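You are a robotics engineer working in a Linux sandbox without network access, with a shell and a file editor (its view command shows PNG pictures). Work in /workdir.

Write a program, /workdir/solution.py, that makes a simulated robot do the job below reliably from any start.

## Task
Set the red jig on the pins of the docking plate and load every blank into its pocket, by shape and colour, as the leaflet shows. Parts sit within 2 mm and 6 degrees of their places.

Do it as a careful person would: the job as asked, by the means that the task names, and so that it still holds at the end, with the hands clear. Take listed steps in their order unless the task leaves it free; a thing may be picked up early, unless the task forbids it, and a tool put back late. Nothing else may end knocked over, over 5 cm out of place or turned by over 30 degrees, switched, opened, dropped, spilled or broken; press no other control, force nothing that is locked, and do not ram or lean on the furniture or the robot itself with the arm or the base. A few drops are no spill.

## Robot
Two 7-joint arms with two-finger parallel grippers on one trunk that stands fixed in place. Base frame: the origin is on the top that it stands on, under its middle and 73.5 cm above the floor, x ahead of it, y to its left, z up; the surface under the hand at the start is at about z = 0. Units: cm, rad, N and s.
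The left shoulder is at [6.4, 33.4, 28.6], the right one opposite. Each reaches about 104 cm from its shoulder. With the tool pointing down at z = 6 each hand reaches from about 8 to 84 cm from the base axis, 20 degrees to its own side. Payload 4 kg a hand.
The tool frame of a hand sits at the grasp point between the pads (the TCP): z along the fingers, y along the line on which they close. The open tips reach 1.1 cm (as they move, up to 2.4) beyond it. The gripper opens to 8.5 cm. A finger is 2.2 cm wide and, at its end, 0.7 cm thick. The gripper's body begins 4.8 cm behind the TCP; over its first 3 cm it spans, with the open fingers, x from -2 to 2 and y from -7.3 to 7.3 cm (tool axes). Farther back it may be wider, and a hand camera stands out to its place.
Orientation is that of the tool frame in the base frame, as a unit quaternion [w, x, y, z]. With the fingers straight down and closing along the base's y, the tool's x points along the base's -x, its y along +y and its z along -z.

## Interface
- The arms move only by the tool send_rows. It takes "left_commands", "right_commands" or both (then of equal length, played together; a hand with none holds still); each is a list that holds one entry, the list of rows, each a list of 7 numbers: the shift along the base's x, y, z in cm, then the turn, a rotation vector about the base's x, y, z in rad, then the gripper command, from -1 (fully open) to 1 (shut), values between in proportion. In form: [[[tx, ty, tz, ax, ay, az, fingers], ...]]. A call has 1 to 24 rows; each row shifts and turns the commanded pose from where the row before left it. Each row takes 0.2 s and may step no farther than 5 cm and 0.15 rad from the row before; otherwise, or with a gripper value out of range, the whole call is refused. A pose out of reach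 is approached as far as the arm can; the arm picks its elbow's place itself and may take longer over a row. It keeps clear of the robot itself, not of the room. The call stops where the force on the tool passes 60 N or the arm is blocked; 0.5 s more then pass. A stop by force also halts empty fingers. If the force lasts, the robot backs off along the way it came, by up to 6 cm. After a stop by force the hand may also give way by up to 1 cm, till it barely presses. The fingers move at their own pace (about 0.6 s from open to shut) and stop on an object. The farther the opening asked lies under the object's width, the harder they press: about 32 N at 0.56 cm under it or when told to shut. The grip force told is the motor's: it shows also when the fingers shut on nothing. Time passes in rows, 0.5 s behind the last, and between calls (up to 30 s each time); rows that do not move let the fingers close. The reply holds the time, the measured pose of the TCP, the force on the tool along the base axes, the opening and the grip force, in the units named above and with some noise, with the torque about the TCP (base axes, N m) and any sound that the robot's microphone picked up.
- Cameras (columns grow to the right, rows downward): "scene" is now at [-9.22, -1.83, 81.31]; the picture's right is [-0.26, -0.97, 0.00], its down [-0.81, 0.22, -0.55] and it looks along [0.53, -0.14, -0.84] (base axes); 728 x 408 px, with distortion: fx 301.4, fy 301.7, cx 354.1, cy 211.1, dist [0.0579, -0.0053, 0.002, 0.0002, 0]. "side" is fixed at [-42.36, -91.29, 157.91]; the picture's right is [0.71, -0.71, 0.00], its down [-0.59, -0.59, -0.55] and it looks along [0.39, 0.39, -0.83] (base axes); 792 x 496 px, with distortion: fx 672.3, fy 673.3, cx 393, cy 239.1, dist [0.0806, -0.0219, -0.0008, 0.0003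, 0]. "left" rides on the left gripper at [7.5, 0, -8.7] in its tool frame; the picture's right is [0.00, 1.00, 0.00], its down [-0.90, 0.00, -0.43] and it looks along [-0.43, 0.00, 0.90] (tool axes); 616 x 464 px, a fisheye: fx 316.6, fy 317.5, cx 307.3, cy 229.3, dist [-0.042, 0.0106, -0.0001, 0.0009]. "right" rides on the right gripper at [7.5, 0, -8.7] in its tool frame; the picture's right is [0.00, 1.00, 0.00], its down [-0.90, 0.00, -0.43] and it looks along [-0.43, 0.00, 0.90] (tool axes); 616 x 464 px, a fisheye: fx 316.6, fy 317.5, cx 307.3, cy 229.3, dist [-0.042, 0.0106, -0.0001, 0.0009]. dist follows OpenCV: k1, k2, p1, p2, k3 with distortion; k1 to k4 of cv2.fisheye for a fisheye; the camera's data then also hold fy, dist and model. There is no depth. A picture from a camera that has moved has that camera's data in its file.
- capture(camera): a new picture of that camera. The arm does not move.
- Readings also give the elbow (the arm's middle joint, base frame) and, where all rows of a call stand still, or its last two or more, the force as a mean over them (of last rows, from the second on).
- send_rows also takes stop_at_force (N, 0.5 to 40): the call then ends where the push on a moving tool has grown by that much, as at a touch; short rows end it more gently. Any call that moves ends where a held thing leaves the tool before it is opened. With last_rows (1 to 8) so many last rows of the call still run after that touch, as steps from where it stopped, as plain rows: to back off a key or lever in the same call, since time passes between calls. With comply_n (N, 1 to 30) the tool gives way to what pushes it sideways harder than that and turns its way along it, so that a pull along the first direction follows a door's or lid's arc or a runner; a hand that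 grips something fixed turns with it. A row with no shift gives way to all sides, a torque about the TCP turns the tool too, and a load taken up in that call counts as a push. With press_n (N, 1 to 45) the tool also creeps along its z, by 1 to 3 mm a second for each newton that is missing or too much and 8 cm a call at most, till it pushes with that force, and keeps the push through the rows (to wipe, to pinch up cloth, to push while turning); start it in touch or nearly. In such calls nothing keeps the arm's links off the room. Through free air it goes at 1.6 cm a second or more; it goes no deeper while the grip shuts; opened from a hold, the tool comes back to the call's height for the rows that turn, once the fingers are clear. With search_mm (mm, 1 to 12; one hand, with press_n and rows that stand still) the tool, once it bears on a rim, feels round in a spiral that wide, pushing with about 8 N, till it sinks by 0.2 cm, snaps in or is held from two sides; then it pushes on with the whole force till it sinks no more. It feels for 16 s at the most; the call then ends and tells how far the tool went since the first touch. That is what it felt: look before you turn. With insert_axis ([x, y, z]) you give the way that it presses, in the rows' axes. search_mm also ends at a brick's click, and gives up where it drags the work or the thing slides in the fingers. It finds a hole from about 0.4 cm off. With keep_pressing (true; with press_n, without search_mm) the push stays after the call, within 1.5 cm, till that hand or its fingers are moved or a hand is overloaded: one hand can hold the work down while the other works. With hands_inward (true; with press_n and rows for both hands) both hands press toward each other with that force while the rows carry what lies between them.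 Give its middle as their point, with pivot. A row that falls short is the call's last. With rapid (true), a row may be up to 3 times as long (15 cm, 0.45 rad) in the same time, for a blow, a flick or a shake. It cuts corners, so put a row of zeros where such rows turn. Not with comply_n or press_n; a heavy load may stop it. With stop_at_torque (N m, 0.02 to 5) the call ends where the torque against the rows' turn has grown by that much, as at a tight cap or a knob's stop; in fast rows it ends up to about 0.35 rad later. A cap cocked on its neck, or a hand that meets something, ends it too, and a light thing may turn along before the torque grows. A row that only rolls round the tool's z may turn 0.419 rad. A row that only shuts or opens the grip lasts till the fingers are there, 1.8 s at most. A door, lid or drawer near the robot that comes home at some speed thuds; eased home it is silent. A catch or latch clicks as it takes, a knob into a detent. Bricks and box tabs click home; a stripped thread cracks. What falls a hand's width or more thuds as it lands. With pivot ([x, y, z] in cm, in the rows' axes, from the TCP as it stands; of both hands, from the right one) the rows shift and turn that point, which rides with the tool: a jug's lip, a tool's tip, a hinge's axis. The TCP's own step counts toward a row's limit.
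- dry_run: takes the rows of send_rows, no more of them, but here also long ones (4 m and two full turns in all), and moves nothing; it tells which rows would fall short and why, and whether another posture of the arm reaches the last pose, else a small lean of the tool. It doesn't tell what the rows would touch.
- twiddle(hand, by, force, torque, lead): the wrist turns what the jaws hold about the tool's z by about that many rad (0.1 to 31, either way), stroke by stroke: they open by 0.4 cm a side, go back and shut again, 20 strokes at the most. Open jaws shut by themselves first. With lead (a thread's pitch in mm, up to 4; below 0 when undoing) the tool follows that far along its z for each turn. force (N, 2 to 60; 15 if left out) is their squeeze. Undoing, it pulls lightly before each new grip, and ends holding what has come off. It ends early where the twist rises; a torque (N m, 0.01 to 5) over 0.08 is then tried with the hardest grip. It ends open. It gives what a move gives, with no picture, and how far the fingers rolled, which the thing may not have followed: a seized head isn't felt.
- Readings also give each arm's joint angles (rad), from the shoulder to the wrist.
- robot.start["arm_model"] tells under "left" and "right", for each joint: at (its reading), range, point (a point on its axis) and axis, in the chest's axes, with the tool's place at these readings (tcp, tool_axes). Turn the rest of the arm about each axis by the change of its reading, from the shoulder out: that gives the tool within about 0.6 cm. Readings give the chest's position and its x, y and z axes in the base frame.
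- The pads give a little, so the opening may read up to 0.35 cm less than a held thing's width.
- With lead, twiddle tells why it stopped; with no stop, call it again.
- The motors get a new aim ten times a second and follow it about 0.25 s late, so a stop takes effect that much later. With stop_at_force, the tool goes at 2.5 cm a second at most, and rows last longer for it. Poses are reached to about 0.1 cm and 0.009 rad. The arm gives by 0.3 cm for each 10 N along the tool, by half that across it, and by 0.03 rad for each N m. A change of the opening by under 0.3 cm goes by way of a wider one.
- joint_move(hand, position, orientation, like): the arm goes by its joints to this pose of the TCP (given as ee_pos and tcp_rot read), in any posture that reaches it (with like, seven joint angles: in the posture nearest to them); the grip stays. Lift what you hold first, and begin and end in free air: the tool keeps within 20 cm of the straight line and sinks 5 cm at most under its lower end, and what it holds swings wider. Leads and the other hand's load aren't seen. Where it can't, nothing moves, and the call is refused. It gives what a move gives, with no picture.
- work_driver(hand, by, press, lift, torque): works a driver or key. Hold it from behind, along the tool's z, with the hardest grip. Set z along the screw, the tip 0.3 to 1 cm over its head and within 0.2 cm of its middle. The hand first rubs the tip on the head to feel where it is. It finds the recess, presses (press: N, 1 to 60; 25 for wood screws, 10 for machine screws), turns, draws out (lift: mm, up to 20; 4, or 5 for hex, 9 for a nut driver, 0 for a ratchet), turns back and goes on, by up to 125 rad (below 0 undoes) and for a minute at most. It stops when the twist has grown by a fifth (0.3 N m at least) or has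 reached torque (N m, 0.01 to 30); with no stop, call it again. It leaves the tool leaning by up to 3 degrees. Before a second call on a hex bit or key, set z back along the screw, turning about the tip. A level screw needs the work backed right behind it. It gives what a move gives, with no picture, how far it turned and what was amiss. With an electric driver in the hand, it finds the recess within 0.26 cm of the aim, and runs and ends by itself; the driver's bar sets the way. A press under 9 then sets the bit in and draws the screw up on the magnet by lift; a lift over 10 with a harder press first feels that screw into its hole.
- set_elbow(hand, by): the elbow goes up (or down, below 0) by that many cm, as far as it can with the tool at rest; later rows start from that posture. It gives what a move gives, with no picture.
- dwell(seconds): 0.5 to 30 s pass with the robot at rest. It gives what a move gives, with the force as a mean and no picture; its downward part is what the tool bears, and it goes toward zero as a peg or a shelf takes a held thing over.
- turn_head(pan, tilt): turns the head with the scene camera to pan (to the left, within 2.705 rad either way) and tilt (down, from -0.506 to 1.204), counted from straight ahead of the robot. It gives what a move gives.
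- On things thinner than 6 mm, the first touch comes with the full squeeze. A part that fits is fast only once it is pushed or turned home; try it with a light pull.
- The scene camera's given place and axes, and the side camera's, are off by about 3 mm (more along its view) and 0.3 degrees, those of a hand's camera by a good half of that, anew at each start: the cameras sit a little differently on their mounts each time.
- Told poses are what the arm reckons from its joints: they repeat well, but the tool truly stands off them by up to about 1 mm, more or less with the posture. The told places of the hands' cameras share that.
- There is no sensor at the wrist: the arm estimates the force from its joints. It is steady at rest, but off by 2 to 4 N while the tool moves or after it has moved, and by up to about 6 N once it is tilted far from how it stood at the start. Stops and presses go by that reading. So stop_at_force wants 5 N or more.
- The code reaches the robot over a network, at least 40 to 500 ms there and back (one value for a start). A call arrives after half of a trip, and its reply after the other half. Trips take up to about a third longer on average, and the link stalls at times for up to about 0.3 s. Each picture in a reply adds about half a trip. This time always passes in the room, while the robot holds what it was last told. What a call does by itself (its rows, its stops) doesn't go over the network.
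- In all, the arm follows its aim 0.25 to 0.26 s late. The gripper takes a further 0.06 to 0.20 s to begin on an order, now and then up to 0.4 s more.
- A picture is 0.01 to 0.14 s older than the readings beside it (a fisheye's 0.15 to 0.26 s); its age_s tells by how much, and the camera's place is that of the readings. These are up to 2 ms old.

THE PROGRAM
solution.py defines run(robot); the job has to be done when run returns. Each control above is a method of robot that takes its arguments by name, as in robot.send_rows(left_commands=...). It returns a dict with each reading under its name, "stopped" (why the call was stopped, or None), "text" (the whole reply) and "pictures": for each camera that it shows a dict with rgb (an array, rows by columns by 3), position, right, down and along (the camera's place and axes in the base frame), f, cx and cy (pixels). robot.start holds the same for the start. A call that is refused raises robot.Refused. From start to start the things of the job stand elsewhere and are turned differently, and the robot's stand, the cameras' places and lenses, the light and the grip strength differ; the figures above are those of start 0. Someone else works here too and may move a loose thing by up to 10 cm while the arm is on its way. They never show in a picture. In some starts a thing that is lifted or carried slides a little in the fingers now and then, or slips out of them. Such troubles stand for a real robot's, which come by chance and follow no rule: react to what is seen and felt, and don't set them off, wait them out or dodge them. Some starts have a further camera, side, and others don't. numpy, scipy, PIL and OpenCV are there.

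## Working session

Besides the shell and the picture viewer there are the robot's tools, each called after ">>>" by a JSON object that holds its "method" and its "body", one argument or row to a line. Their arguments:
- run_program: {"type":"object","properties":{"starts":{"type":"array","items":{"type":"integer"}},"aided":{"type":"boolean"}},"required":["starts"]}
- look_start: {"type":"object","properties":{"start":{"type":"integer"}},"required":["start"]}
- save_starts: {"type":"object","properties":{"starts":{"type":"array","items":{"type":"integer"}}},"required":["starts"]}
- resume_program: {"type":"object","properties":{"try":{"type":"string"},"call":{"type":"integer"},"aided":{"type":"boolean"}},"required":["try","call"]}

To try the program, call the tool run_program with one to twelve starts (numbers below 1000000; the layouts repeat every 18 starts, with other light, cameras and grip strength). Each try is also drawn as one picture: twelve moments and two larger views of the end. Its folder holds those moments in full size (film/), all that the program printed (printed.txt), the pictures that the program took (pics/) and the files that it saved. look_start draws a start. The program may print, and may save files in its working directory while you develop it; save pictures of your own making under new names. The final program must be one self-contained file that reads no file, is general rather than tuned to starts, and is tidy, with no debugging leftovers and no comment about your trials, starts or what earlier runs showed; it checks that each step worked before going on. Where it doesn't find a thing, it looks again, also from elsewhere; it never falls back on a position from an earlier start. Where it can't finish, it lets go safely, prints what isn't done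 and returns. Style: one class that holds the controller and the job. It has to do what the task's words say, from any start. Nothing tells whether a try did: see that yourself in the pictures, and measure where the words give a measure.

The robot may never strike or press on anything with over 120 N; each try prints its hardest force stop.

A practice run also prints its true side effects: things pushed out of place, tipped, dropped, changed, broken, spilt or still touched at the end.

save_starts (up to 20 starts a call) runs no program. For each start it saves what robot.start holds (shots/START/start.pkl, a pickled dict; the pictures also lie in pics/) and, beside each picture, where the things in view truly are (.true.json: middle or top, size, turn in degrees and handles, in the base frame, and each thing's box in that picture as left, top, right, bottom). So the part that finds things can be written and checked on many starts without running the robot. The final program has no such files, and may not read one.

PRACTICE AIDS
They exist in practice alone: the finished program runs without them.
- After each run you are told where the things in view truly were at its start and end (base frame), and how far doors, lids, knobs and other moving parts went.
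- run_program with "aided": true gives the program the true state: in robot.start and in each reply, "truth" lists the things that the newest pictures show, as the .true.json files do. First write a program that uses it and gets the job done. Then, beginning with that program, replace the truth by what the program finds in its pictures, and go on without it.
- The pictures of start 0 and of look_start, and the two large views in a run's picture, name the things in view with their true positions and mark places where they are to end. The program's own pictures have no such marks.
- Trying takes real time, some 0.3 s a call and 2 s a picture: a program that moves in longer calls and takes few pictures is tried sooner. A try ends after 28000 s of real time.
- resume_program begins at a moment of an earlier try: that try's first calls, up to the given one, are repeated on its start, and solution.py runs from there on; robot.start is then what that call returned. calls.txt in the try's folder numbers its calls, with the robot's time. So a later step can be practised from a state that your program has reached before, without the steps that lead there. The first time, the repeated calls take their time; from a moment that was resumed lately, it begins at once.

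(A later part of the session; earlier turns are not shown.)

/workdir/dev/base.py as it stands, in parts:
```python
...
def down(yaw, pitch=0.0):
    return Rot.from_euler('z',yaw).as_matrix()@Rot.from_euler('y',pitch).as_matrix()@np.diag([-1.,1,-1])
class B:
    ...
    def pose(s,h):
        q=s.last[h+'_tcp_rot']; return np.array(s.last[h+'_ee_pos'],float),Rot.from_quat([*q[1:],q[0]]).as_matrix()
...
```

```bash
cd /workdir && head -110 runs/007_start0/printed.txt | cut -c1-230; ls runs/007_start0 | wc -l; du -sh runs/007_start0
```

```text
FIXTURES [ 36.63 -12.99   0.8   -1.57   0.     0.  ] [ 49.13 -10.89   0.    -1.61   0.     0.  ]
  [2] t3/2 ['follow', 'move', 'send'] r 8 [ 31.975 -55.01   28.01    0.002  -0.     -0.002] w 8.53 F [2.5, 0.3, -0.5] q [-0.6  0.1  0.2  1.8 -0.   1.3 -2.4]  
  [4] t6/5 ['follow', 'move', 'send'] l 10 [29.993 19.791 17.03   0.721 -0.004  0.001] w 8.53 F [1.2, -1.1, -0.8] q [ 0.6  0.1  0.1  2.2 -0.   0.9  1.9]  
  [5] capture left use/calibrate/look_round/look_at/capture
  [7] t10/10 ['follow', 'move', 'send'] l 18 [30.093 19.802  8.98   2.618  0.004 -0.001] w 8.53 F [1.4, -0.2, 0.7] q [ 0.8  0.3  0.4  2.3 -0.2  0.6  0.2]  
  [8] capture left use/calibrate/look_round/look_at/capture
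  [10] t14/15 ['follow', 'move', 'send'] l 18 [29.943 19.791 13.12  -1.765 -0.003 -0.   ] w 8.53 F [2.8, -0.4, 0.9] q [ 1.3  0.2  0.9  2.3 -0.2  0.7 -1.6]  
  [11] capture left use/calibrate/look_round/look_at/capture
CALIB left [ 0.2192  0.0037 -0.1837 -0.0012 -0.0005 -0.0012] [29.271 18.407  1.     5.129  0.     0.   ] TRUE-est [ 0.03 -0.01  0.  ] yaw 0.1 tilt 0
  [13] t18/20 ['follow', 'move', 'send'] l 13 [ 36.606 -12.943  17.78   -1.765  -0.001  -0.002] w 8.53 F [1.4, -1.7, 0.4] q [ 1.3  0.7  0.7  1.3 -0.5  1.3 -2. ]  
  [14] capture left _run_module_as_main/_run_code/measure_plate/look_at/capture
PLATE [ 36.108 -14.127   0.8    -1.576   0.      0.   ] [ 48.63 -12.15   0.    -1.62   0.     0.  ]
PLAN ('jig', 'left', 0.8, 1.8, array([29.27, 18.41,  1.48, -1.15,  0.  ,  0.  ]), array([ 36.11, -14.13,   2.28,  -1.58,   0.  ,   0.  ]), 'TRUE-est [ 0.03 -0.01  0.  ] yaw 0.1 tilt 0')
  [16] t22/25 ['follow', 'move', 'send'] l 13 [29.201 18.389 12.44  -1.152  0.004 -0.002] w 4.21 F [1.2, 0.4, 0.1] q [ 1.5  0.3  1.1  2.3 -0.3  0.7 -2.1]  
  [17] capture left _run_code/bring/take/observe/capture
PLAN ('jig', 'left', -0.2, 1.8, array([29.28, 18.42,  1.47, -1.15, -0.  , -0.  ]), array([ 36.11, -14.13,   2.28,  -1.58,   0.  ,   0.  ]), 'TRUE-est [ 0.02 -0.02  0.  ] yaw 0.1 tilt 0')
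  [19] t25/30 ['grip', 'move', 'send'] l 5 [29.369 18.501  4.11  -1.153 -0.004  0.002] w 4.21 F [1.0, -1.2, 1.0] q [ 1.1  0.5  0.7  2.4 -0.8  0.5 -1.7]  
  [20] t27/32 ['settle', 'move', 'send'] l 7 [29.253 18.399  1.49  -1.153 -0.003  0.001] w 4.21 F [1.9, -3.1, 2.4] q [ 1.   0.6  0.6  2.4 -0.9  0.4 -1.6]  
  [21] t28/33 ['settle', 'move', 'send'] l 2 [29.262 18.392  1.5   -1.153  0.003 -0.005] w 4.21 F [0.8, -1.8, 2.1] q [ 1.   0.6  0.6  2.4 -0.9  0.4 -1.6]  
  [22] t29/35 ['settle', 'move', 'send'] l 2 [29.293 18.479  1.46  -1.152 -0.003  0.001] w 4.21 F [1.2, 0.5, 0.8] q [ 1.   0.6  0.6  2.4 -0.9  0.4 -1.6]  
  [23] t30/36 ['grip', 'set_fingers', 'send'] l 2 [29.293 18.469  1.46  -1.152 -0.003  0.001] w 1.76 F [2.3, -1.1, 1.6] q [ 1.   0.6  0.6  2.4 -0.9  0.4 -1.6]  
  [24] t31/39 ['grip', 'move', 'send'] l 3 [29.281 18.388  3.64  -1.162 -0.007 -0.007] w 1.76 F [4.0, -0.2, -5.0] q [ 1.1  0.5  0.7  2.4 -0.8  0.5 -1.7]  
  [26] t36/45 ['follow', 'move', 'send'] l 21 [ 36.097 -14.043   4.43   -1.576   0.007  -0.001] w 1.76 F [0.7, 0.6, -5.3] q [ 1.4  0.9  0.7  1.4 -0.6  1.  -2.1]  
  [27] capture left _run_code/bring/put/aim/capture
AIM jig [-0.044  0.01   0.435  0.002 -0.003  0.003] TRUE-est [ 0.02 -0.01  0.  ] yaw 0.4 tilt 1
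  [28] t38/49 ['settle', 'move', 'send'] l 2 [ 36.163 -14.07    4.02   -1.571  -0.007   0.004] w 1.76 F [1.4, 0.2, -4.1] q [ 1.4  0.9  0.7  1.4 -0.6  1.  -2.1]  
  [29] t38/50 ['settle', 'move', 'send'] l 2 [ 36.113 -14.14    3.95   -1.569  -0.007   0.004] w 1.76 F [2.4, -0.5, -5.2] q [ 1.4  0.9  0.7  1.4 -0.6  1.  -2.1]  
  [30] t40/52 ['settle', 'move', 'send'] l 2 [ 36.137 -14.043   3.99   -1.578   0.003   0.003] w 1.76 F [2.4, 0.5, -3.6] q [ 1.4  0.9  0.7  1.4 -0.6  1.  -2.1]  
  [31] t42/55 ['lower', 'move', 'send'] l 11 [ 36.047 -13.973   2.27   -1.574  -0.001  -0.001] w 1.76 F [1.1, -1.2, -4.0] q [ 1.4  0.9  0.7  1.4 -0.6  1.  -2.1] stopped in row 11 (left hand): the force on the tool changed by as mu
LOWER 0.04 [-0.07  0.11]
  [32] t44/57 ['release', 'set_fingers', 'send'] l 2 [ 36.137 -14.087   2.24   -1.574  -0.006   0.006] w 2.52 F [0.8, -0.9, 3.0] q [ 1.4  0.9  0.7  1.4 -0.6  1.  -2.1]  
  [33] t47/59 ['release', 'move', 'send'] l 9 [ 36.127 -14.053   8.62   -1.574  -0.006   0.003] w 2.52 F [2.3, -0.1, 0.3] q [ 1.4  0.9  0.7  1.4 -0.6  1.1 -2.2]  
  [34] capture left _run_module_as_main/_run_code/bring/in_place/capture
  [36] t52/68 ['follow', 'move', 'send'] l 21 [32.083 47.953 28.05  -1.576  0.001  0.001] w 2.52 F [3.2, -1.5, -0.5] q [ 1.1 -0.3  1.4  1.9  0.3  1.3 -1.4]  
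  [38] t58/75 ['follow', 'move', 'send'] r 24 [ 34.059 -34.645  22.98    2.808   0.002   0.   ] w 8.53 F [1.0, 0.8, -1.7] q [-0.2  0.  -0.2  2.   0.   1.1 -0.3]  
  [39] t63/82 ['follow', 'move', 'send'] r 23 [ 36.21  -14.24   17.87   -0.664   0.      0.   ] w 8.53 F [3.1, 1.2, -0.9] q [ 0.   0.3 -0.7  1.9  0.2  1.   1.7]  
  [40] capture right use/calibrate/look_round/look_at/capture
  [42] t67/89 ['follow', 'move', 'send'] r 18 [ 36.091 -14.115   9.79   -2.568   0.002  -0.001] w 8.53 F [1.8, 0.5, -1.6] q [ 0.4  0.4 -0.2  2.1  0.1  0.7 -0.1]  
  [43] capture right use/calibrate/look_round/look_at/capture
  [45] t72/95 ['follow', 'move', 'send'] r 18 [ 36.085 -14.158  13.81    1.819  -0.008  -0.003] w 8.53 F [-1.4, 2.4, -1.5] q [ 0.8  0.3  0.3  2.  -0.1  0.8 -1.8]  
  [46] capture right use/calibrate/look_round/look_at/capture
CALIB right [ 0.1432  0.0404 -0.0091 -0.0005  0.0008 -0.0005] [ 35.999 -13.969   1.8     4.712   0.      0.   ] TRUE-est [ 0.   -0.03  0.  ] yaw 0.1 tilt 0
PLAN None
  [48] t75/102 ['follow', 'move', 'send'] r 10 [ 31.954 -36.117  20.03    1.819   0.003   0.002] w 8.53 F [0.4, 3.1, -1.4] q [ 0.4 -0.   0.5  2.2  0.   1.  -1.2]  
  [49] capture right _run_code/bring/take/survey/capture
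numpy/_core/_methods.py:134: RuntimeWarning: overflow encountered in reduce
  ret = umr_sum(arr, axis, dtype, out, keepdims, where=where)
MAP gold(30,-32)0.94 black(17,-42)0.87 beech(39,-42)0.92 beech(32,-37)0.90 yellow(18,-34)0.90 beech(11,-55)0.90 gold(31,-44)0.91 white(60,-39)0.93 blue(51,-40)0.85 white(34,-52)0.59 black(27,-55)0.63 white(16,-29)0.52 blue(45,-51)
PLAN ('white', 'right', 1.9, 2.6, array([ 34.43, -51.92,   0.7 ,   2.38,   0.  ,   0.  ]), array([44.21, -5.28,  1.9 , -1.57,  0.  ,  0.  ]), 'TRUE-est [ 0.07 -0.08  0.  ] yaw 0.6 tilt 0')
  [51] t79/111 ['follow', 'move', 'send'] r 10 [ 34.432 -51.915   5.08    2.379  -0.005   0.002] w 3.74 F [0.3, 1.5, 0.6] q [-0.5  0.5  0.2  2.2 -0.2  0.5  0. ]  
  [52] capture right _run_code/bring/take/observe/capture
MAP black(27,-55)0.74 yellow(21,-65)0.85 beech(39,-42)0.84 blue(45,-51)0.84 white(34,-52)0.95 blue(51,-40)0.79 gold(30,-32)0.94 black(17,-42)0.87 beech(32,-37)0.90 yellow(18,-34)0.90 beech(11,-55)0.90 gold(31,-44)0.91 white(60,-39
PLAN ('white', 'right', 0.6, 2.6, array([ 34.4 , -52.03,   0.7 ,   2.39,   0.  ,   0.  ]), array([44.21, -5.28,  1.9 , -1.57,  0.  ,  0.  ]), 'TRUE-est [0.1  0.03 0.  ] yaw 0.0 tilt 0')
  [54] t81/117 ['grip', 'move', 'send'] r 2 [ 34.356 -52.05    2.13    2.385   0.007  -0.002] w 3.74 F [0.1, -0.3, 0.6] q [-0.5  0.6  0.1  2.2 -0.2  0.4  0. ]  
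  [55] t83/119 ['settle', 'move', 'send'] r 4 [ 34.5   -52.04    0.7     2.394   0.      0.   ] w 3.74 F [-0.1, 0.4, 0.3] q [-0.5  0.6  0.1  2.2 -0.2  0.4  0. ]  
  [56] t84/120 ['settle', 'move', 'send'] r 2 [ 34.374 -52.032   0.69    2.392  -0.001   0.002] w 3.74 F [0.4, 0.9, 0.0] q [-0.5  0.6  0.1  2.2 -0.2  0.4  0. ]  
  [57] t85/122 ['grip', 'set_fingers', 'send'] r 2 [ 34.374 -52.032   0.69    2.392  -0.001   0.002] w 2.59 F [0.5, 0.8, 0.4] q [-0.5  0.6  0.1  2.2 -0.2  0.4  0. ]  
  [58] t86/125 ['grip', 'move', 'send'] r 3 [ 34.365 -52.029   2.89    2.384   0.004  -0.005] w 2.59 F [-0.1, 4.2, -4.1] q [-0.5  0.5  0.2  2.2 -0.2  0.4  0. ]  
  [60] t91/134 ['follow', 'move', 'send'] r 21 [44.27  -5.257  4.1   -1.568 -0.004  0.001] w 2.59 F [1.7, 1.3, -1.9] q [ 0.4  0.7 -0.4  1.7  0.4  0.8  0.6]  
  [61] capture right _run_code/bring/put/aim/capture
AIM 0 white jig [-0.037 -0.005  0.     0.   ] 193 0.81 blank [-0.096 -0.087 -0.001  0.007] 69 0.93 TRUE-est [-0.07  0.06 -0.  ] yaw 0.8 tilt 0
  [62] t92/139 ['settle', 'move', 'send'] r 4 [44.237 -5.36   2.71  -1.578  0.003  0.   ] w 2.59 F [1.7, 1.5, -1.1] q [ 0.4  0.8 -0.4  1.7  0.4  0.7  0.6]  
  [63] t94/140 ['settle', 'move', 'send'] r 2 [44.247 -5.36   2.75  -1.579  0.003  0.   ] w 2.59 F [1.7, 2.1, -1.4] q [ 0.4  0.8 -0.4  1.7  0.4  0.7  0.6]  
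  [64] t96/144 ['lower', 'move', 'send'] r 7 [44.273 -5.4    1.88  -1.579 -0.003 -0.   ] w 2.59 F [1.9, 1.1, 6.4] q [ 0.4  0.8 -0.4  1.7  0.4  0.7  0.6]  
LOWER -0.02 [ 0.02 -0.02]
  [65] t97/146 ['release', 'set_fingers', 'send'] r 2 [44.257 -5.393  1.88  -1.578 -0.006  0.003] w 3.28 F [3.7, 2.6, -2.5] q [ 0.4  0.8 -0.4  1.7  0.4  0.7  0.6]  
  [66] t99/150 ['release', 'move', 'send'] r 7 [44.207 -5.433  5.91  -1.578 -0.006  0.003] w 3.28 F [1.4, 1.8, -4.0] q [ 0.4  0.7 -0.4  1.7  0.4  0.8  0.6]  
  [67] capture right _run_module_as_main/_run_code/bring/in_place/capture
SEAT 0 white True 1.00 60 d 0.07 a 0.005 TRUE-est [-0.01 -0.02 -0.  ] yaw 0.1 tilt 0
PLAN ('white', 'right', 7.7, 2.6, array([ 15.63, -28.84,   1.24,  -3.1 ,   0.  ,  -0.52]), array([ 44.2 , -10.43,   2.44,   1.57,   0.  ,  -0.52]), 'TRUE-est [-0.57  0.61  0.  ] yaw -92.1 tilt 0')
  [69] t104/158 ['follow', 'move', 'send'] r 16 [ 17.777 -28.731   5.051  -3.102   0.002  -0.518] w 3.82 F [2.3, 4.4, -0.7] q [ 0.1  0.5 -0.   2.4 -0.1  0.7 -0.1]  
  [70] capture right _run_code/bring/take/observe/capture
MAP yellow(18,-34)0.81 black(17,-42)0.75 white(16,-28)0.79 black(27,-55)0.74 yellow(21,-65)0.85 beech(39,-42)0.84 blue(45,-51)0.84 blue(51,-40)0.79 gold(30,-32)0.94 beech(32,-37)0.90 beech(11,-55)0.90 gold(31,-44)0.91 white(60,-39
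PLAN ('white', 'right', 8.5, 2.6, array([ 15.74, -28.95,   1.47,  -1.58,   0.  ,  -0.78]), array([ 44.2 , -11.83,   2.67,  -1.57,   0.  ,  -0.78]), 'TRUE-est [-0.05 -0.    0.  ] yaw 0.6 tilt 0')
  [72] t109/168 ['follow', 'move', 'send'] r 16 [ 15.844 -25.857   4.636  -1.582  -0.005  -0.78 ] w 3.82 F [4.3, 0.4, -0.2] q [ 1.   0.8 -0.3  2.3  0.4  1.  -0.2]  
  [73] capture right _run_code/bring/take/observe/capture
MAP yellow(18,-34)0.81 black(17,-42)0.75 black(27,-55)0.74 yellow(21,-65)0.85 beech(39,-42)0.84 blue(45,-51)0.84 blue(51,-40)0.79 gold(30,-32)0.94 beech(32,-37)0.90 beech(11,-55)0.90 gold(31,-44)0.91 white(60,-39)0.93 white(65,-32
  [74] dry right hand would fall short: row 2 (row 2: joint 4 at its end (1 is at the shoulder); short by 15.3 cm and 0.803 rad; another posture of the arm reach
  [75] dry right hand would fall short: row 11, 12, 13, 14 (row 11: joint 5, 7 at its end (1 is at the shoulder); short by 13.2 cm and 0.908 rad; another posture
  [76] dry right hand would fall short: row 2 (row 2: joint 4 at its end (1 is at the shoulder); short by 15.3 cm and 0.803 rad; another posture of the arm reach
  [77] dry right hand would fall short: row 11, 12, 13, 14 (row 11: joint 5, 7 at its end (1 is at the shoulder); short by 13.2 cm and 0.908 rad; another posture
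PLAN ('white', 'right', 6.7, 2.6, array([ 60.33, -38.98,   1.24,   0.67,   0.  ,  -0.52]), array([ 44.2 , -11.72,   2.44,  -1.57,  -0.  ,  -0.52]), 'TRUE-est [-0.02 -0.02  0.  ] yaw -0.5 tilt 0')
  [79] t119/190 ['follow', 'move', 'send'] r 24 [ 45.795 -36.078   4.988   1.873   0.003  -0.603] w 3.82 F [1.7, 2.8, -1.9] q [-0.3  0.8  0.2  1.7 -0.6  1.2 -0.4]  
  [80] t122/194 ['follow', 'move', 'send'] r 11 [ 58.55  -40.389   5.106   0.67    0.005  -0.522] w 3.82 F [2.2, 1.1, -0.4] q [-0.2  0.7  0.3  1.9 -1.2  0.7 -1. ]  
  [81] capture right _run_code/bring/take/observe/capture
MAP blue(51,-40)0.73 white(60,-39)0.84 white(64,-33)0.48 yellow(18,-34)0.81 black(17,-42)0.75 black(27,-55)0.74 yellow(21,-65)0.85 beech(39,-42)0.84 blue(45,-51)0.84 gold(30,-32)0.94 beech(32,-37)0.90 beech(11,-55)0.90 gold(31,-44
PLAN ('white', 'right', 4.6, 2.6, array([ 60.1 , -39.11,   1.07,   0.66,   0.  ,  -0.35]), array([ 44.2 , -11.56,   2.27,  -1.57,   0.  ,  -0.35]), 'TRUE-est [0.08 0.01 0.  ] yaw 0.1 tilt 0')
  [83] t124/200 ['grip', 'move', 'send'] r 2 [ 59.824 -39.396   2.513   0.663  -0.004  -0.35 ] w 3.82 F [-0.5, 1.8, -1.9] q [-0.   0.8  0.4  1.8 -1.   0.7 -1.3]  
  [84] t125/202 ['settle', 'move', 'send'] r 4 [ 60.019 -39.115   0.975   0.663  -0.004  -0.351] w 3.82 F [1.6, -0.6, 0.7] q [-0.   0.8  0.4  1.8 -1.1  0.6 -1.3]  
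  [85] t126/203 ['settle', 'move', 'send'] r 2 [ 60.121 -39.121   1.055   0.666   0.008  -0.352] w 3.82 F [1.4, 1.1, -0.1] q [-0.   0.8  0.4  1.8 -1.1  0.7 -1.3]  
  [86] t127/205 ['settle', 'move', 'send'] r 2 [ 60.152 -39.132   1.074   0.655  -0.005  -0.351] w 3.82 F [0.5, 1.5, -1.1] q [-0.   0.8  0.4  1.8 -1.1  0.6 -1.3]  
  [87] t128/207 ['grip', 'set_fingers', 'send'] r 2 [ 60.151 -39.127   1.075   0.655  -0.003  -0.352] w 2.59 F [0.5, 1.5, -0.9] q [-0.   0.8  0.4  1.8 -1.1  0.6 -1.3]  
  [88] t130/209 ['grip', 'move', 'send'] r 3 [ 60.025 -39.094   3.248   0.662   0.003  -0.343] w 2.59 F [-0.1, 2.2, -2.1] q [-0.   0.8  0.4  1.8 -1.   0.7 -1.4]  
  [90] t136/220 ['follow', 'move', 'send'] r 24 [ 40.457 -28.322   5.763  -2.793  -0.002  -0.349] w 2.59 F [1.7, 2.9, -2.3] q [0.2 0.7 0.  1.8 0.1 1.  0.1]  
  [91] t140/227 ['follow', 'move', 'send'] r 13 [ 44.274 -11.519   4.512  -1.577  -0.     -0.348] w 2.59 F [1.3, 0.7, 0.4] q [ 0.6  0.8 -0.2  1.6  0.5  1.   0.5]  
  [92] capture right _run_code/bring/put/aim/capture
AIM 1 white jig [ 0.002  0.028  0.    -0.   ] 352 0.97 blank [ 0.135 -0.084  0.    -0.001] 65 0.93 TRUE-est [-0.08 -0.16 -0.04] yaw 0.3 tilt 0
  [93] t142/232 ['settle', 'move', 'send'] r 4 [ 44.238 -11.415   3.105  -1.568  -0.002  -0.351] w 2.59 F [2.9, 2.8, 0.3] q [ 0.6  0.8 -0.2  1.6  0.5  1.   0.5]  
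  [94] t143/233 ['settle', 'move', 'send'] r 2 [ 44.348 -11.429   3.112  -1.567  -0.002  -0.348] w 2.59 F [2.9, 2.0, 0.1] q [ 0.6  0.8 -0.2  1.6  0.5  1.   0.5]  
  [95] t144/235 ['settle', 'move', 'send'] r 2 [ 44.241 -11.402   3.214  -1.577  -0.002  -0.35 ] w 2.59 F [4.3, 2.2, -0.4] q [ 0.6  0.8 -0.2  1.6  0.5  1.   0.5]  
  [96] t146/240 ['lower', 'move', 'send'] r 7 [ 44.331 -11.398   2.286  -1.567   0.008  -0.353] w 2.59 F [3.1, 2.0, 0.8] q [ 0.6  0.8 -0.2  1.6  0.5  1.   0.5] stopped in row 7 (right hand): the force on the tool changed by as muc
LOWER 0.01 [0.04 0.  ]
  [97] t147/242 ['release', 'set_fingers', 'send'] r 2 [ 44.331 -11.398   2.276  -1.567   0.008  -0.353] w 3.28 F [3.5, 1.9, 0.0] q [ 0.6  0.8 -0.2  1.6  0.5  1.   0.5]  
  [98] t150/244 ['release', 'move', 'send'] r 8 [44.304 -9.878  6.376 -1.568  0.005 -0.352] w 3.28 F [0.8, 0.9, -1.5] q [ 0.6  0.8 -0.2  1.6  0.5  1.1  0.5]  
  [99] capture right _run_module_as_main/_run_code/bring/in_place/capture
SEAT 1 white True 1.00 60 d 0.13 a 0.002 TRUE-est [ 0.1  -0.02 -0.  ] yaw 0.1 tilt 0
PLAN None
  [101] t154/252 ['follow', 'move', 'send'] r 17 [ 31.75  -58.057  20.04   -1.565  -0.     -0.003] w 3.28 F [0.7, 3.8, -1.9] q [-0.8  0.2 -0.1  1.9  0.   1.   2.3]  
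  [102] capture right _run_code/bring/take/survey/capture
MAP black(17,-42)0.75 black(27,-55)0.74 yellow(21,-65)0.85 gold(31,-44)0.91 beech(11,-55)0.89 white(44,-64)0.92 blue(45,-51)0.84 blue(51,-40)0.73 beech(39,-42)0.84 white(64,-33)0.48 yellow(18,-34)0.81 gold(30,-32)0.94 beech(32,-37
230
168M	runs/007_start0
```

```bash
cd /workdir && grep "^AIM\|^LOWER\|^SEAT\|^ASTRAY\|^The \|^Try\|^Giv\|^Stop" runs/007_start0/printed.txt | cut -c1-200 | head -90; grep "dry" runs/007_start0/printed.txt | sed 's/.*dry //; s/[0-9.]\+ cm.*//; s/row [0-9, ]*//g' | sort | uniq -c | sort -rn | head
```

```text
AIM jig [-0.044  0.01   0.435  0.002 -0.003  0.003] TRUE-est [ 0.02 -0.01  0.  ] yaw 0.4 tilt 1
LOWER 0.04 [-0.07  0.11]
AIM 0 white jig [-0.037 -0.005  0.     0.   ] 193 0.81 blank [-0.096 -0.087 -0.001  0.007] 69 0.93 TRUE-est [-0.07  0.06 -0.  ] yaw 0.8 tilt 0
LOWER -0.02 [ 0.02 -0.02]
SEAT 0 white True 1.00 60 d 0.07 a 0.005 TRUE-est [-0.01 -0.02 -0.  ] yaw 0.1 tilt 0
AIM 1 white jig [ 0.002  0.028  0.    -0.   ] 352 0.97 blank [ 0.135 -0.084  0.    -0.001] 65 0.93 TRUE-est [-0.08 -0.16 -0.04] yaw 0.3 tilt 0
LOWER 0.01 [0.04 0.  ]
SEAT 1 white True 1.00 60 d 0.13 a 0.002 TRUE-est [ 0.1  -0.02 -0.  ] yaw 0.1 tilt 0
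AIM 2 white jig [-0.022 -0.     0.     0.   ] 284 0.88 blank [ 0.06   0.018  0.    -0.001] 61 0.87 TRUE-est [-0.08  0.04 -0.05] yaw 0.7 tilt 0
LOWER 0.01 [ 0.02 -0.02]
SEAT 2 white True 0.98 59 d 0.15 a 0.011 TRUE-est [-0.1  -0.12 -0.  ] yaw 0.1 tilt 0
LOWER 0.48 [-0.02 -0.09]
Giving this up for now: no white piece that a hand can take was found.
AIM 4 blue jig [-0.104 -0.012  0.    -0.001] 242 0.87 blank [ 0.035 -0.092  0.     0.   ] 53 0.75 TRUE-est [ 0.01 -0.02 -0.02] yaw -0.2 tilt 0
LOWER 0.05 [ 0.05 -0.  ]
SEAT 4 blue True 0.98 47 d 0.04 a 0.006 TRUE-est [-0.01 -0.03 -0.  ] yaw 0.1 tilt 0
AIM 5 yellow jig [-0.079  0.007  0.    -0.003] 328 0.98 blank [-0.101 -0.012 -0.    -0.001] 51 0.71 TRUE-est [0.04 0.02 0.06] yaw 0.3 tilt 0
LOWER -0.01 [-0.04 -0.05]
SEAT 5 yellow True 0.96 46 d 0.09 a 0.005 TRUE-est [-0.   -0.03 -0.  ] yaw 0.1 tilt 0
AIM 6 yellow jig [-0.064 -0.064  0.    -0.001] 199 0.95 blank [-0.043 -0.233 -0.     0.002] 62 0.87 TRUE-est [-0.23  0.01 -0.03] yaw 0.3 tilt 0
LOWER -0.01 [0.05 0.03]
SEAT 6 yellow True 0.96 46 d 0.07 a 0.001 TRUE-est [ 0.   -0.03 -0.  ] yaw 0.1 tilt 0
AIM 7 blue jig [-0.02  -0.025  0.    -0.001] 212 0.87 blank [-0.031 -0.018 -0.     0.003] 50 0.71 TRUE-est [-0.1   0.05 -0.06] yaw 0.3 tilt 0
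LOWER 0.06 [0.08 0.  ]
SEAT 7 blue True 1.00 48 d 0.01 a 0.008 TRUE-est [ 0.01 -0.03 -0.  ] yaw 0.1 tilt 0
AIM 8 gold jig [-0.085 -0.033  0.    -0.002] 153 0.87 blank [-0.021 -0.05   0.     0.   ] 54 0.73 TRUE-est [-0.04 -0.03  0.03] yaw 2.9 tilt 1
LOWER 0.04 [0.04 0.07]
SEAT 8 gold True 1.00 48 d 0.08 a 0.000 TRUE-est [-0.01 -0.03 -0.  ] yaw 3.1 tilt 0
AIM 9 black jig [-0.089 -0.048  0.    -0.002] 178 0.98 blank [ 0.038 -0.101  0.    -0.   ] 63 0.78 TRUE-est [-0.14 -0.06 -0.01] yaw 7.2 tilt 0
LOWER 0.03 [ 0.05 -0.01]
SEAT 9 black True 1.00 28 d 0.02 a 0.000 TRUE-est [-0.1  -0.03 -0.  ] yaw 7.1 tilt 0
AIM 10 gold jig [-0.043 -0.048  0.    -0.001] 172 0.95 blank [ 0.01   0.011 -0.    -0.   ] 59 0.83 TRUE-est [-0.04  0.    0.03] yaw -4.7 tilt 0
LOWER -0.00 [0.06 0.03]
SEAT 10 gold True 1.00 48 d 0.02 a 0.000 TRUE-est [ 0.   -0.03 -0.  ] yaw -4.9 tilt 0
AIM 11 black jig [-0.07  -0.055  0.    -0.001] 131 0.94 blank [-0.029 -0.24  -0.001 -0.   ] 60 0.85 TRUE-est [-0.16 -0.03  0.01] yaw 3.0 tilt 0
LOWER -0.06 [-0.05 -0.01]
SEAT 11 black True 0.77 37 d 0.09 a 0.000 TRUE-est [ 0.01 -0.03 -0.  ] yaw 2.1 tilt 0
AIM 12 beech jig [-0.116  0.048  0.     0.001] 118 1.00 blank [ 0.111  0.189 -0.    -0.001] 68 0.99 TRUE-est [-0.11  0.    0.02] yaw 0.8 tilt 1
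LOWER 0.46 [0.07 0.01]
SEAT 12 beech True 1.00 55 d 0.05 a 0.001 TRUE-est [-0.01 -0.12 -0.  ] yaw 0.1 tilt 0
AIM 13 beech jig [-0.072 -0.021  0.    -0.001] 83 1.00 blank [ 0.129 -0.162 -0.    -0.   ] 74 0.94 TRUE-est [-0.11 -0.17 -0.03] yaw 0.2 tilt 0
LOWER 0.02 [-0.02 -0.02]
SEAT 13 beech True 0.98 54 d 0.13 a 0.006 TRUE-est [-0.   -0.16 -0.  ] yaw 0.1 tilt 0
AIM 14 beech jig [-0.05   0.026  0.    -0.   ] 104 0.93 blank [-0.053 -0.107  0.     0.001] 46 0.57 TRUE-est [-0.03 -0.03 -0.  ] yaw -0.1 tilt 0
LOWER 0.03 [-0.03  0.  ]
SEAT 14 beech True 0.91 50 d 0.09 a 0.002 TRUE-est [ 0.   -0.06 -0.  ] yaw 0.1 tilt 0
SEAT 0 white True 0.99 164 d 0.09 a 0.011 TRUE-est [-0.01 -0.12 -0.  ] yaw 0.1 tilt 0
SEAT 1 white True 1.00 180 d 0.05 a 0.006 TRUE-est [-0.   -0.02 -0.  ] yaw 0.1 tilt 0
SEAT 2 white True 1.00 180 d 0.13 a 0.008 TRUE-est [ 0.   -0.12 -0.  ] yaw 0.1 tilt 0
SEAT 4 blue True 0.99 143 d 0.05 a 0.025 TRUE-est [-0.01 -0.03 -0.  ] yaw 0.1 tilt 0
SEAT 5 yellow True 0.99 142 d 0.07 a 0.011 TRUE-est [-0.   -0.03 -0.  ] yaw 0.1 tilt 0
SEAT 6 yellow True 1.00 144 d 0.06 a 0.020 TRUE-est [ 0.   -0.03 -0.  ] yaw 0.1 tilt 0
SEAT 7 blue True 0.89 128 d 0.06 a 0.015 TRUE-est [ 0.01 -0.03 -0.  ] yaw 0.1 tilt 0
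SEAT 8 gold True 0.98 141 d 0.08 a 0.012 TRUE-est [-0.01 -0.03 -0.  ] yaw 3.1 tilt 0
SEAT 9 black False 0.69 99 d 0.26 a 0.060 TRUE-est [-0.   -0.03 -0.  ] yaw 7.1 tilt 0
The black blank of pocket 10 doesn't sit right.
ASTRAY [('black', array([ 32.34, -11.14,   2.48,   0.  ,   0.18,   0.06]), np.float64(0.69), 'TRUE-est [ 0.1  -0.08  0.11] yaw 7.0 tilt 0')] [ 36.   -13.97   1.8    4.71   0.     0.  ]
SEAT 10 gold True 0.94 136 d 0.12 a 0.023 TRUE-est [ 0.   -0.03 -0.  ] yaw -4.9 tilt 0
SEAT 11 black True 0.78 112 d 0.14 a 0.049 TRUE-est [ 0.01 -0.13 -0.  ] yaw 2.1 tilt 0
SEAT 12 beech True 1.00 165 d 0.03 a 0.022 TRUE-est [-0.01 -0.12 -0.  ] yaw 0.1 tilt 0
SEAT 13 beech True 1.00 165 d 0.10 a 0.008 TRUE-est [-0.   -0.16 -0.  ] yaw 0.1 tilt 0
SEAT 14 beech True 1.00 165 d 0.12 a 0.007 TRUE-est [ 0.   -0.06 -0.  ] yaw 0.1 tilt 0
AIM 3 white jig [-0.007 -0.012  0.    -0.001] 97 0.92 blank [0.127 0.087 0.    0.002] 64 0.91 TRUE-est [-0.09  0.06 -0.02] yaw 0.2 tilt 0
LOWER 0.07 [-0.    0.03]
SEAT 3 white True 1.00 60 d 0.07 a 0.004 TRUE-est [ 0.01 -0.02 -0.  ] yaw 0.1 tilt 0
Giving this up for now: no black piece that a hand can take was found.
SEAT 0 white True 1.00 164 d 0.08 a 0.011 TRUE-est [-0.01 -0.12 -0.  ] yaw 0.1 tilt 0
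SEAT 1 white True 1.00 180 d 0.08 a 0.005 TRUE-est [-0.   -0.02 -0.  ] yaw 0.1 tilt 0
SEAT 2 white True 0.98 177 d 0.12 a 0.012 TRUE-est [ 0.   -0.12 -0.  ] yaw 0.1 tilt 0
SEAT 4 blue True 0.94 135 d 0.08 a 0.009 TRUE-est [-0.01 -0.03 -0.  ] yaw 0.1 tilt 0
SEAT 5 yellow True 1.00 144 d 0.09 a 0.016 TRUE-est [-0.   -0.03 -0.  ] yaw 0.1 tilt 0
SEAT 6 yellow True 1.00 144 d 0.10 a 0.013 TRUE-est [ 0.   -0.03 -0.  ] yaw 0.1 tilt 0
SEAT 7 blue True 0.94 136 d 0.08 a 0.021 TRUE-est [ 0.01 -0.03 -0.  ] yaw 0.1 tilt 0
SEAT 8 gold True 0.99 142 d 0.10 a 0.021 TRUE-est [-0.01 -0.03 -0.  ] yaw 3.1 tilt 0
SEAT 10 gold True 0.95 137 d 0.15 a 0.032 TRUE-est [ 0.   -0.03 -0.  ] yaw -4.9 tilt 0
SEAT 11 black True 0.77 111 d 0.17 a 0.047 TRUE-est [ 0.01 -0.13 -0.  ] yaw 2.1 tilt 0
SEAT 12 beech True 1.00 165 d 0.04 a 0.020 TRUE-est [-0.01 -0.12 -0.  ] yaw 0.1 tilt 0
SEAT 13 beech True 1.00 165 d 0.09 a 0.014 TRUE-est [-0.   -0.16 -0.  ] yaw 0.1 tilt 0
SEAT 14 beech True 1.00 165 d 0.13 a 0.012 TRUE-est [ 0.   -0.06 -0.  ] yaw 0.1 tilt 0
SEAT 3 white True 1.00 180 d 0.08 a 0.003 TRUE-est [ 0.01 -0.02 -0.  ] yaw 0.1 tilt 0
Giving this up for now: no black piece that a hand can take was found.
SEAT 0 white True 0.99 164 d 0.10 a 0.015 TRUE-est [-0.01 -0.12 -0.  ] yaw 0.1 tilt 0
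SEAT 1 white True 1.00 180 d 0.06 a 0.013 TRUE-est [-0.   -0.02 -0.  ] yaw 0.1 tilt 0
SEAT 2 white True 0.99 179 d 0.12 a 0.016 TRUE-est [ 0.   -0.12 -0.  ] yaw 0.1 tilt 0
SEAT 4 blue True 0.96 138 d 0.08 a 0.012 TRUE-est [-0.01 -0.03 -0.  ] yaw 0.1 tilt 0
SEAT 5 yellow True 1.00 144 d 0.09 a 0.014 TRUE-est [-0.   -0.03 -0.  ] yaw 0.1 tilt 0
SEAT 6 yellow True 0.98 141 d 0.08 a 0.010 TRUE-est [ 0.   -0.03 -0.  ] yaw 0.1 tilt 0
SEAT 7 blue True 0.93 134 d 0.05 a 0.014 TRUE-est [ 0.01 -0.03 -0.  ] yaw 0.1 tilt 0
SEAT 8 gold True 0.97 139 d 0.10 a 0.033 TRUE-est [-0.01 -0.03 -0.  ] yaw 3.1 tilt 0
SEAT 10 gold True 0.94 135 d 0.17 a 0.019 TRUE-est [ 0.   -0.03 -0.  ] yaw -4.9 tilt 0
   1191 right hand would fall short: (: joint 1, 6 at its end (1 is at the shoulder); short by 
     16 right hand would fall short: (: the arm would meet the other arm; short by 
      5 left hand would fall short: (: the arm would meet the other arm; short by 
      4 right hand would fall short: (: the arm would meet the robot's body; short by 
      4 left hand would fall short: (: the arm would meet the robot's body; short by 
      3 right hand would fall short: (: joint 1, 3 at its end (1 is at the shoulder); short by 
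      2 right hand would fall short: (: joint 5, 7 at its end (1 is at the shoulder); short by 
      2 right hand would fall short: (: joint 4 at its end (1 is at the shoulder); short by 
```

View /workdir/runs/007_start0/film.png

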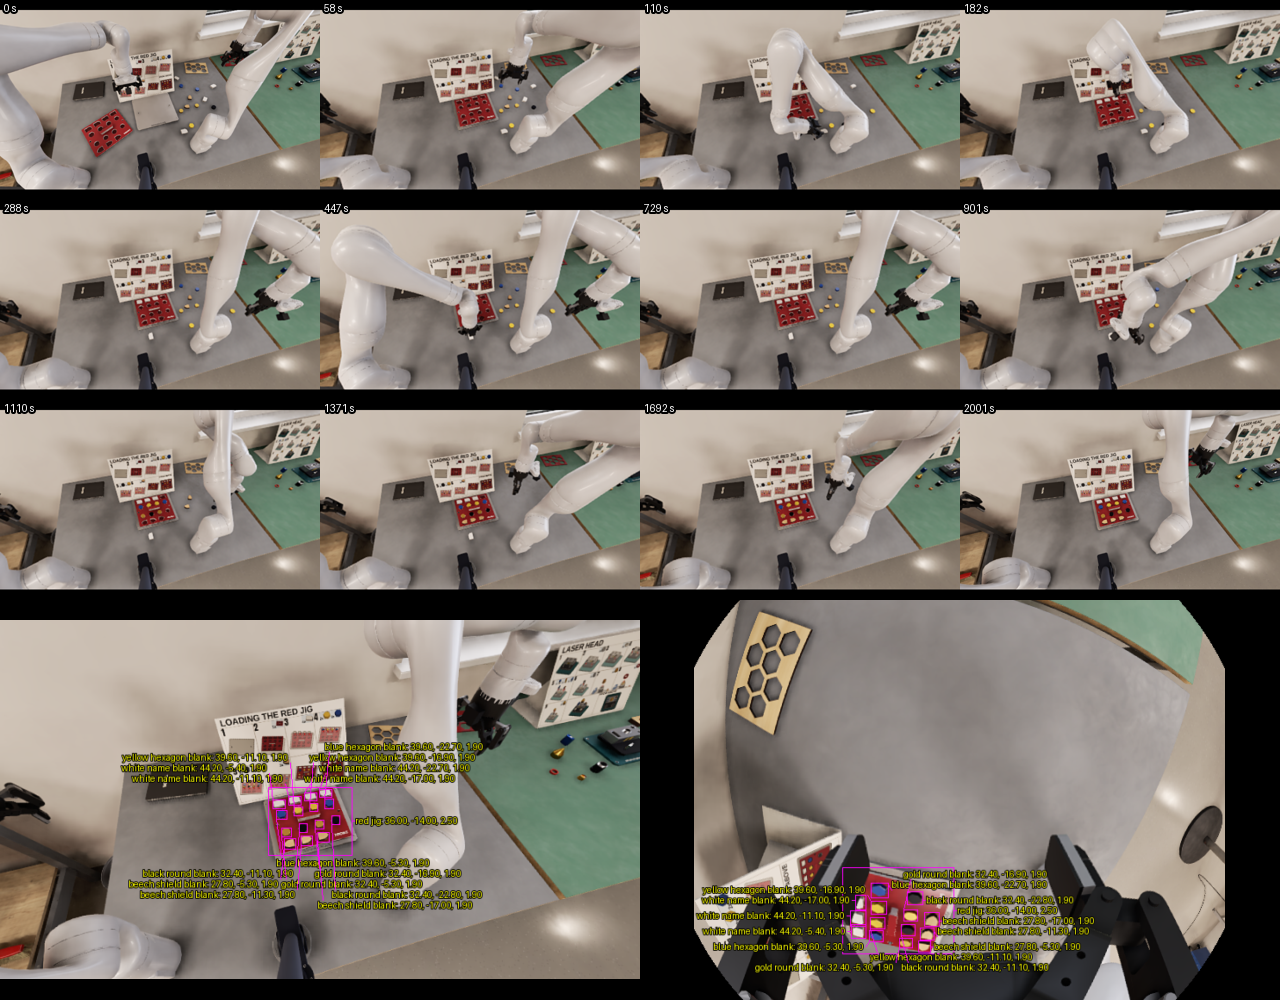

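```bash
cd /workdir && grep "send'\] r" runs/007_start0/printed.txt | grep follow | sed -n 8,34p | sed "s/\['follow', 'move', 'send'\]//; s/ w .* q / q /" | cut -c1-150; cat dev/base.py > solution.py; cat >> solution.py <<'E'
def run(robot):
    np.set_printoptions(precision=3,suppress=True,linewidth=200)
    b=B(robot); h='right'; P,R=b.pose(h); rng=np.random.default_rng(0)
    def go(p,Rn,n=None,rest=0,tag='',**k):
        nonlocal P,R
        d=np.array(p)-P; w=Rot.from_matrix(Rn@R.T).as_rotvec()
        n=n or int(max(1,np.ceil(np.linalg.norm(d)/4),np.ceil(np.linalg.norm(w)/0.14)))
        t=time.time()
        b.last=robot.send_rows(right_commands=[[[*map(float,d/n),*map(float,w/n),0.]]*n+[[0.]*7]*rest],**k); P,R=np.array(p,float),Rn
        p1,R1=b.pose(h); print(tag,n,'err',p1-P,Rot.from_matrix(R1@R.T).as_rotvec(),'real %.2f'%(time.time()-t),b.last['time_s'])
    go([36,-45,12],down(2.5),tag='big')
    for i in range(3): go(P,R,tag='zero')
    for s in (.02,.05,.1,.3,1,3):
        for i in range(4):
            v=rng.normal(size=3); go(P+v/np.linalg.norm(v)*s,R,tag=f'step{s}')
    for i in range(4): go(P+[0,0,-1],R,n=5,tag='down',stop_at_force=8)
    for i in range(2): go(P+[0,0,1],R,n=5,tag='press0',rest=3)
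    for i in range(3): go(P+[0,0,-1],R,n=5,tag='comply',comply_n=3)
    def show(t): print(t,np.array(b.last[h+'_joint angles']),b.last[h+'_elbow'],b.last[h+'_ee_pos'],b.last['time_s'],b.last['stopped'],b.last['text'].split('\n')[0][:150])
    go([36,-45,12],down(0.3)); go([30,-58,12],down(0.3)); go([30,-58,12],down(2.5));go([30,-58,12],down(4.7)); go([32,-25,12],down(4.7)); show('swivel')
    b.last=robot.set_elbow(hand=h,by=-12); show('down')
    t=time.time(); b.last=robot.set_elbow(hand=h,by=30); show('up %.1f'%(time.time()-t))
    b.last=robot.set_elbow(hand=h,by=30); show('up')
    go(P,R,tag='zero')
    go([36,-45,12],down(2.5)); show('moved'); b.last=robot.set_elbow(hand=h,by=30); show('up')
E
```

```text
  [60] t91/134  r 21 [44.27  -5.257  4.1   -1.568 -0.004  0.001] q [ 0.4  0.7 -0.4  1.7  0.4  0.8  0.6]  
  [69] t104/158  r 16 [ 17.777 -28.731   5.051  -3.102   0.002  -0.518] q [ 0.1  0.5 -0.   2.4 -0.1  0.7 -0.1]  
  [72] t109/168  r 16 [ 15.844 -25.857   4.636  -1.582  -0.005  -0.78 ] q [ 1.   0.8 -0.3  2.3  0.4  1.  -0.2]  
  [79] t119/190  r 24 [ 45.795 -36.078   4.988   1.873   0.003  -0.603] q [-0.3  0.8  0.2  1.7 -0.6  1.2 -0.4]  
  [80] t122/194  r 11 [ 58.55  -40.389   5.106   0.67    0.005  -0.522] q [-0.2  0.7  0.3  1.9 -1.2  0.7 -1. ]  
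  [90] t136/220  r 24 [ 40.457 -28.322   5.763  -2.793  -0.002  -0.349] q [0.2 0.7 0.  1.8 0.1 1.  0.1]  
  [91] t140/227  r 13 [ 44.274 -11.519   4.512  -1.577  -0.     -0.348] q [ 0.6  0.8 -0.2  1.6  0.5  1.   0.5]  
  [101] t154/252  r 17 [ 31.75  -58.057  20.04   -1.565  -0.     -0.003] q [-0.8  0.2 -0.1  1.9  0.   1.   2.3]  
  [104] t158/260  r 10 [ 44.398 -64.078   5.04   -1.327  -0.006  -0.002] q [-0.7  0.7 -0.1  1.7  0.1  0.8  2.4]  
  [107] t160/266  r 6 [ 45.578 -57.727   5.18   -1.327   0.001   0.006] q [-0.6  0.7 -0.1  1.7  0.1  0.7  2.3]  
  [115] t171/284  r 24 [ 42.252 -22.586   3.94    2.22   -0.002  -0.001] q [ 0.8  0.6  0.7  2.1 -0.7  0.7 -0.5]  
  [116] t173/288  r 7 [ 44.077 -16.843   4.15    1.576   0.001   0.001] q [ 1.   0.8  0.9  2.  -0.8  0.8 -1.2]  
  [126] t186/312  r 11 [ 53.947 -36.21   20.04    1.576   0.006  -0.   ] q [ 0.5  0.6  1.   1.5 -0.6  1.3 -1. ]  
  [129] t192/324  r 24 [ 20.63  -27.294   6.702  -1.981   0.004  -0.683] q [1.1 0.6 0.3 2.2 0.1 0.9 0.3]  
  [130] t194/326  r 5 [ 15.908 -25.99    4.828  -1.59    0.     -0.776] q [1.4 0.7 0.2 2.3 0.1 0.9 0.2]  
  [133] t199/335  r 18 [ 53.837 -58.17   19.96   -1.591  -0.001  -0.004] q [-0.3  0.6  0.3  1.3 -0.2  1.3  2.2]  
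  [136] t203/342  r 16 [ 14.905 -31.249  18.872  -2.374  -0.002  -0.348] q [ 0.5 -0.1 -0.   2.4  0.1  1.2  0.2]  
  [139] t207/349  r 11 [ 15.764 -25.743   4.742  -1.562   0.006  -0.778] q [ 1.1  0.8 -0.2  2.3  0.4  0.9 -0.1]  
  [146] t214/369  r 17 [ -9.228 -22.059   5.217   0.002  -0.     -0.354] q [ 2.4  0.5 -0.5  2.3  0.5  0.8 -0.2]  
  [149] t218/376  r 17 [  9.871 -57.94   20.02    0.006   0.      0.004] q [ 3.1 -0.5 -1.3  2.2 -0.5  1.2 -1. ]  
  [1564] t901/2260  r 24 [ 10.115 -14.029  20.     -1.172   0.001  -0.004] q [ 2.2 -0.3  0.7  2.3  0.2  1.   0.3]  
  [1565] t902/2264  r 2 [ 10.101 -14.027  20.03   -1.172  -0.001  -0.003] q [ 2.2 -0.3  0.7  2.3  0.2  1.   0.3]  
  [1568] t909/2277  r 24 [ 43.326 -35.039   8.      2.19   -0.      0.004] q [ 0.7  0.7  1.2  2.1 -0.9  1.  -0. ]  
  [1569] t911/2279  r 7 [ 51.183 -40.013   5.11    1.499   0.003   0.006] q [ 0.6  1.   1.2  1.8 -1.   1.2 -0.6]  
  [1577] t922/2301  r 21 [39.594 -5.184  4.1    2.622 -0.005 -0.005] q [ 1.3  0.9  1.1  1.9 -0.9  1.  -0.3]  
  [1587] t936/2330  r 18 [ 32.033 -56.158  27.99    2.615  -0.003  -0.005] q [ 0.4  0.2  1.4  1.8 -0.3  1.3  0.5]  
  [1618] t986/2417  r 19 [ 23.517 -64.381   5.05    0.555   0.004  -0.001] q [-0.2  0.9  1.4  2.1 -1.1  1.1 -0.4]  
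```

>>> {"method": "run_program", "body": {
  "starts": [0],
  "aided": true
}}

```text
start 0: the program ran to its end; ended at 70 s after 48 calls; force stops 0; side effects: none; picture: runs/008_start0/film.png
truly, at the start (base frame, cm): red jig middle [29.3, 18.4, 1.7], turned -66.0 degrees; white name blank middle [44.4, -64.1, 0.7], turned -76.0 degrees; white name blank middle [15.7, -28.2, 0.7], turned -90.0 degrees; white name blank middle [59.8, -39.4, 0.7], turned 38.0 degrees; white name blank middle [34.5, -52.0, 0.7], turned 137.0 degrees; blue hexagon blank middle [51.3, -40.1, 0.7], turned 26.0 degrees; yellow hexagon blank middle [20.8, -65.5, 0.7], turned 95.0 degrees; yellow hexagon blank middle [18.1, -34.2, 0.7], turned -102.0 degrees; blue hexagon blank middle [44.8, -50.8, 0.7], turned 152.0 degrees; gold round blank middle [31.2, -44.1, 0.7], turned 131.0 degrees; black round blank middle [16.5, -42.4, 0.7], turned 142.0 degrees; gold round blank middle [30.1, -31.8, 0.7], turned -87.0 degrees; black round blank middle [26.9, -54.9, 0.7], turned 77.0 degrees; beech shield blank middle [39.2, -42.2, 0.7], turned -21.0 degrees; beech shield blank middle [11.2, -54.7, 0.7], turned -79.0 degrees; beech shield blank middle [32.3, -36.8, 0.7], turned 81.0 degrees
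truly, at the end (base frame, cm): red jig middle [29.3, 18.4, 1.7], turned -66.0 degrees; white name blank middle [44.4, -64.1, 0.7], turned -76.0 degrees; white name blank middle [15.7, -28.2, 0.7], turned -90.0 degrees; white name blank middle [59.8, -39.4, 0.7], turned 38.0 degrees; white name blank middle [34.5, -52.0, 0.7], turned 137.0 degrees; blue hexagon blank middle [51.3, -40.1, 0.7], turned 26.0 degrees; yellow hexagon blank middle [20.8, -65.5, 0.7], turned 95.0 degrees; yellow hexagon blank middle [18.1, -34.2, 0.7], turned -102.0 degrees; blue hexagon blank middle [44.8, -50.8, 0.7], turned 152.0 degrees; gold round blank middle [31.2, -44.1, 0.7], turned 131.0 degrees; black round blank middle [16.5, -42.4, 0.7], turned 142.0 degrees; gold round blank middle [30.1, -31.8, 0.7], turned -87.0 degrees; black round blank middle [26.9, -54.9, 0.7], turned 77.0 degrees; beech shield blank middle [39.2, -42.2, 0.7], turned -21.0 degrees; beech shield blank middle [11.2, -54.7, 0.7], turned -79.0 degrees; beech shield blank middle [32.3, -36.8, 0.7], turned 81.0 degrees
.094 -0.026 -0.074] [-0.003 -0.003 -0.004] real 0.93 19.1
step1 1 err [-0.102  0.032 -0.133] [-0.003 -0.003 -0.004] real 0.80 19.9
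step1 1 err [-0.093  0.096 -0.13 ] [-0.001 -0.002 -0.004] real 0.87 20.7
step1 1 err [-0.072  0.056 -0.144] [-0.003 -0.003 -0.004] real 0.94 21.5
step1 1 err [-0.069  0.033 -0.17 ] [-0.001 -0.002 -0.004] real 0.89 22.3
step3 1 err [-0.147  0.042 -0.117] [-0.001 -0.004 -0.001] real 1.56 23.1
step3 1 err [-0.034 -0.009 -0.121] [-0.003 -0.003 -0.004] real 0.80 23.9
step3 1 err [-0.067  0.004 -0.092] [-0.003 -0.001 -0.004] real 0.75 24.7
step3 1 err [-0.082  0.107 -0.111] [-0.002 -0.006 -0.004] real 0.87 25.5
down 5 err [-0.072  0.027 -0.141] [-0.001 -0.002 -0.004] real 1.69 27.1
down 5 err [-0.142  0.067 -0.111] [-0.001 -0.002 -0.004] real 1.87 28.7
down 5 err [-0.102  0.037 -0.131] [-0.001 -0.002 -0.004] real 2.40 30.3
down 5 err [-0.062 -0.003 -0.121] [-0.001 -0.002 -0.004] real 1.82 31.9
press0 5 err [-0.082  0.037 -0.081] [-0.001 -0.002 -0.004] real 1.75 34.0
press0 5 err [-0.072  0.017 -0.131] [-0.003 -0.003 -0.004] real 2.90 36.2
comply 5 err [ 0.048  0.177 -0.101] [-0.036  0.025  0.003] real 1.70 37.8
comply 5 err [ 0.028  0.167 -0.191] [-0.044  0.046  0.009] real 1.66 39.4
comply 5 err [ 0.068  0.147 -0.131] [-0.051  0.055  0.009] real 2.47 41.0
 16 err [ 0.08  0.23 -0.07] [0.079 0.014 0.01 ] real 3.50 44.8
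 4 err [ 0.15  0.22 -0.11] [0.077 0.014 0.014] real 2.88 46.9
 16 err [ 0.08  0.2  -0.12] [-0.053  0.057  0.009] real 4.11 51.4
 16 err [ 0.08  0.19 -0.15] [-0.013 -0.078  0.017] real 3.86 55.2
 9 err [ 0.05  0.3  -0.08] [-0.016 -0.078  0.014] real 2.82 57.6
swivel [-0.414  0.365 -0.944  2.36   0.641  0.595  0.541] [19.0, -39.58, 68.1] [32.05, -24.7, 11.92] 57.6 None time_s: 57.6
down [-0.641  0.855 -1.583  2.356  1.098  1.108 -0.049] [30.4, -52.68, 56.7] [32.01, -24.77, 11.9] 59.8 None time_s: 59.8
up 2.7 [-0.192  0.279 -0.635  2.367  0.422  0.52   0.787] [16.89, -35.82, 69.08] [32.05, -24.77, 11.92] 62.6 None time_s: 62.6
up [ 0.209  0.222 -0.154  2.381  0.154  0.48   1.08 ] [15.08, -31.59, 69.71] [32.05, -24.77, 11.93] 64.5 None time_s: 64.5
zero 1 err [ 0.06  0.22 -0.07] [-0.01  -0.078  0.014] real 0.77 65.2
 16 err [ 0.06  0.21 -0.1 ] [-0.054  0.052  0.009] real 3.56 69.0
moved [ 0.073  0.374  0.497  2.166 -0.168  0.677 -0.105] [21.58, -32.51, 67.61] [36.06, -44.79, 11.9] 69.0 None time_s: 69.0
up [ 0.075  0.374  0.496  2.166 -0.166  0.677 -0.105] [21.59, -32.39, 67.69] [36.06, -44.75, 11.9] 69.9 None time_s: 69.9
```

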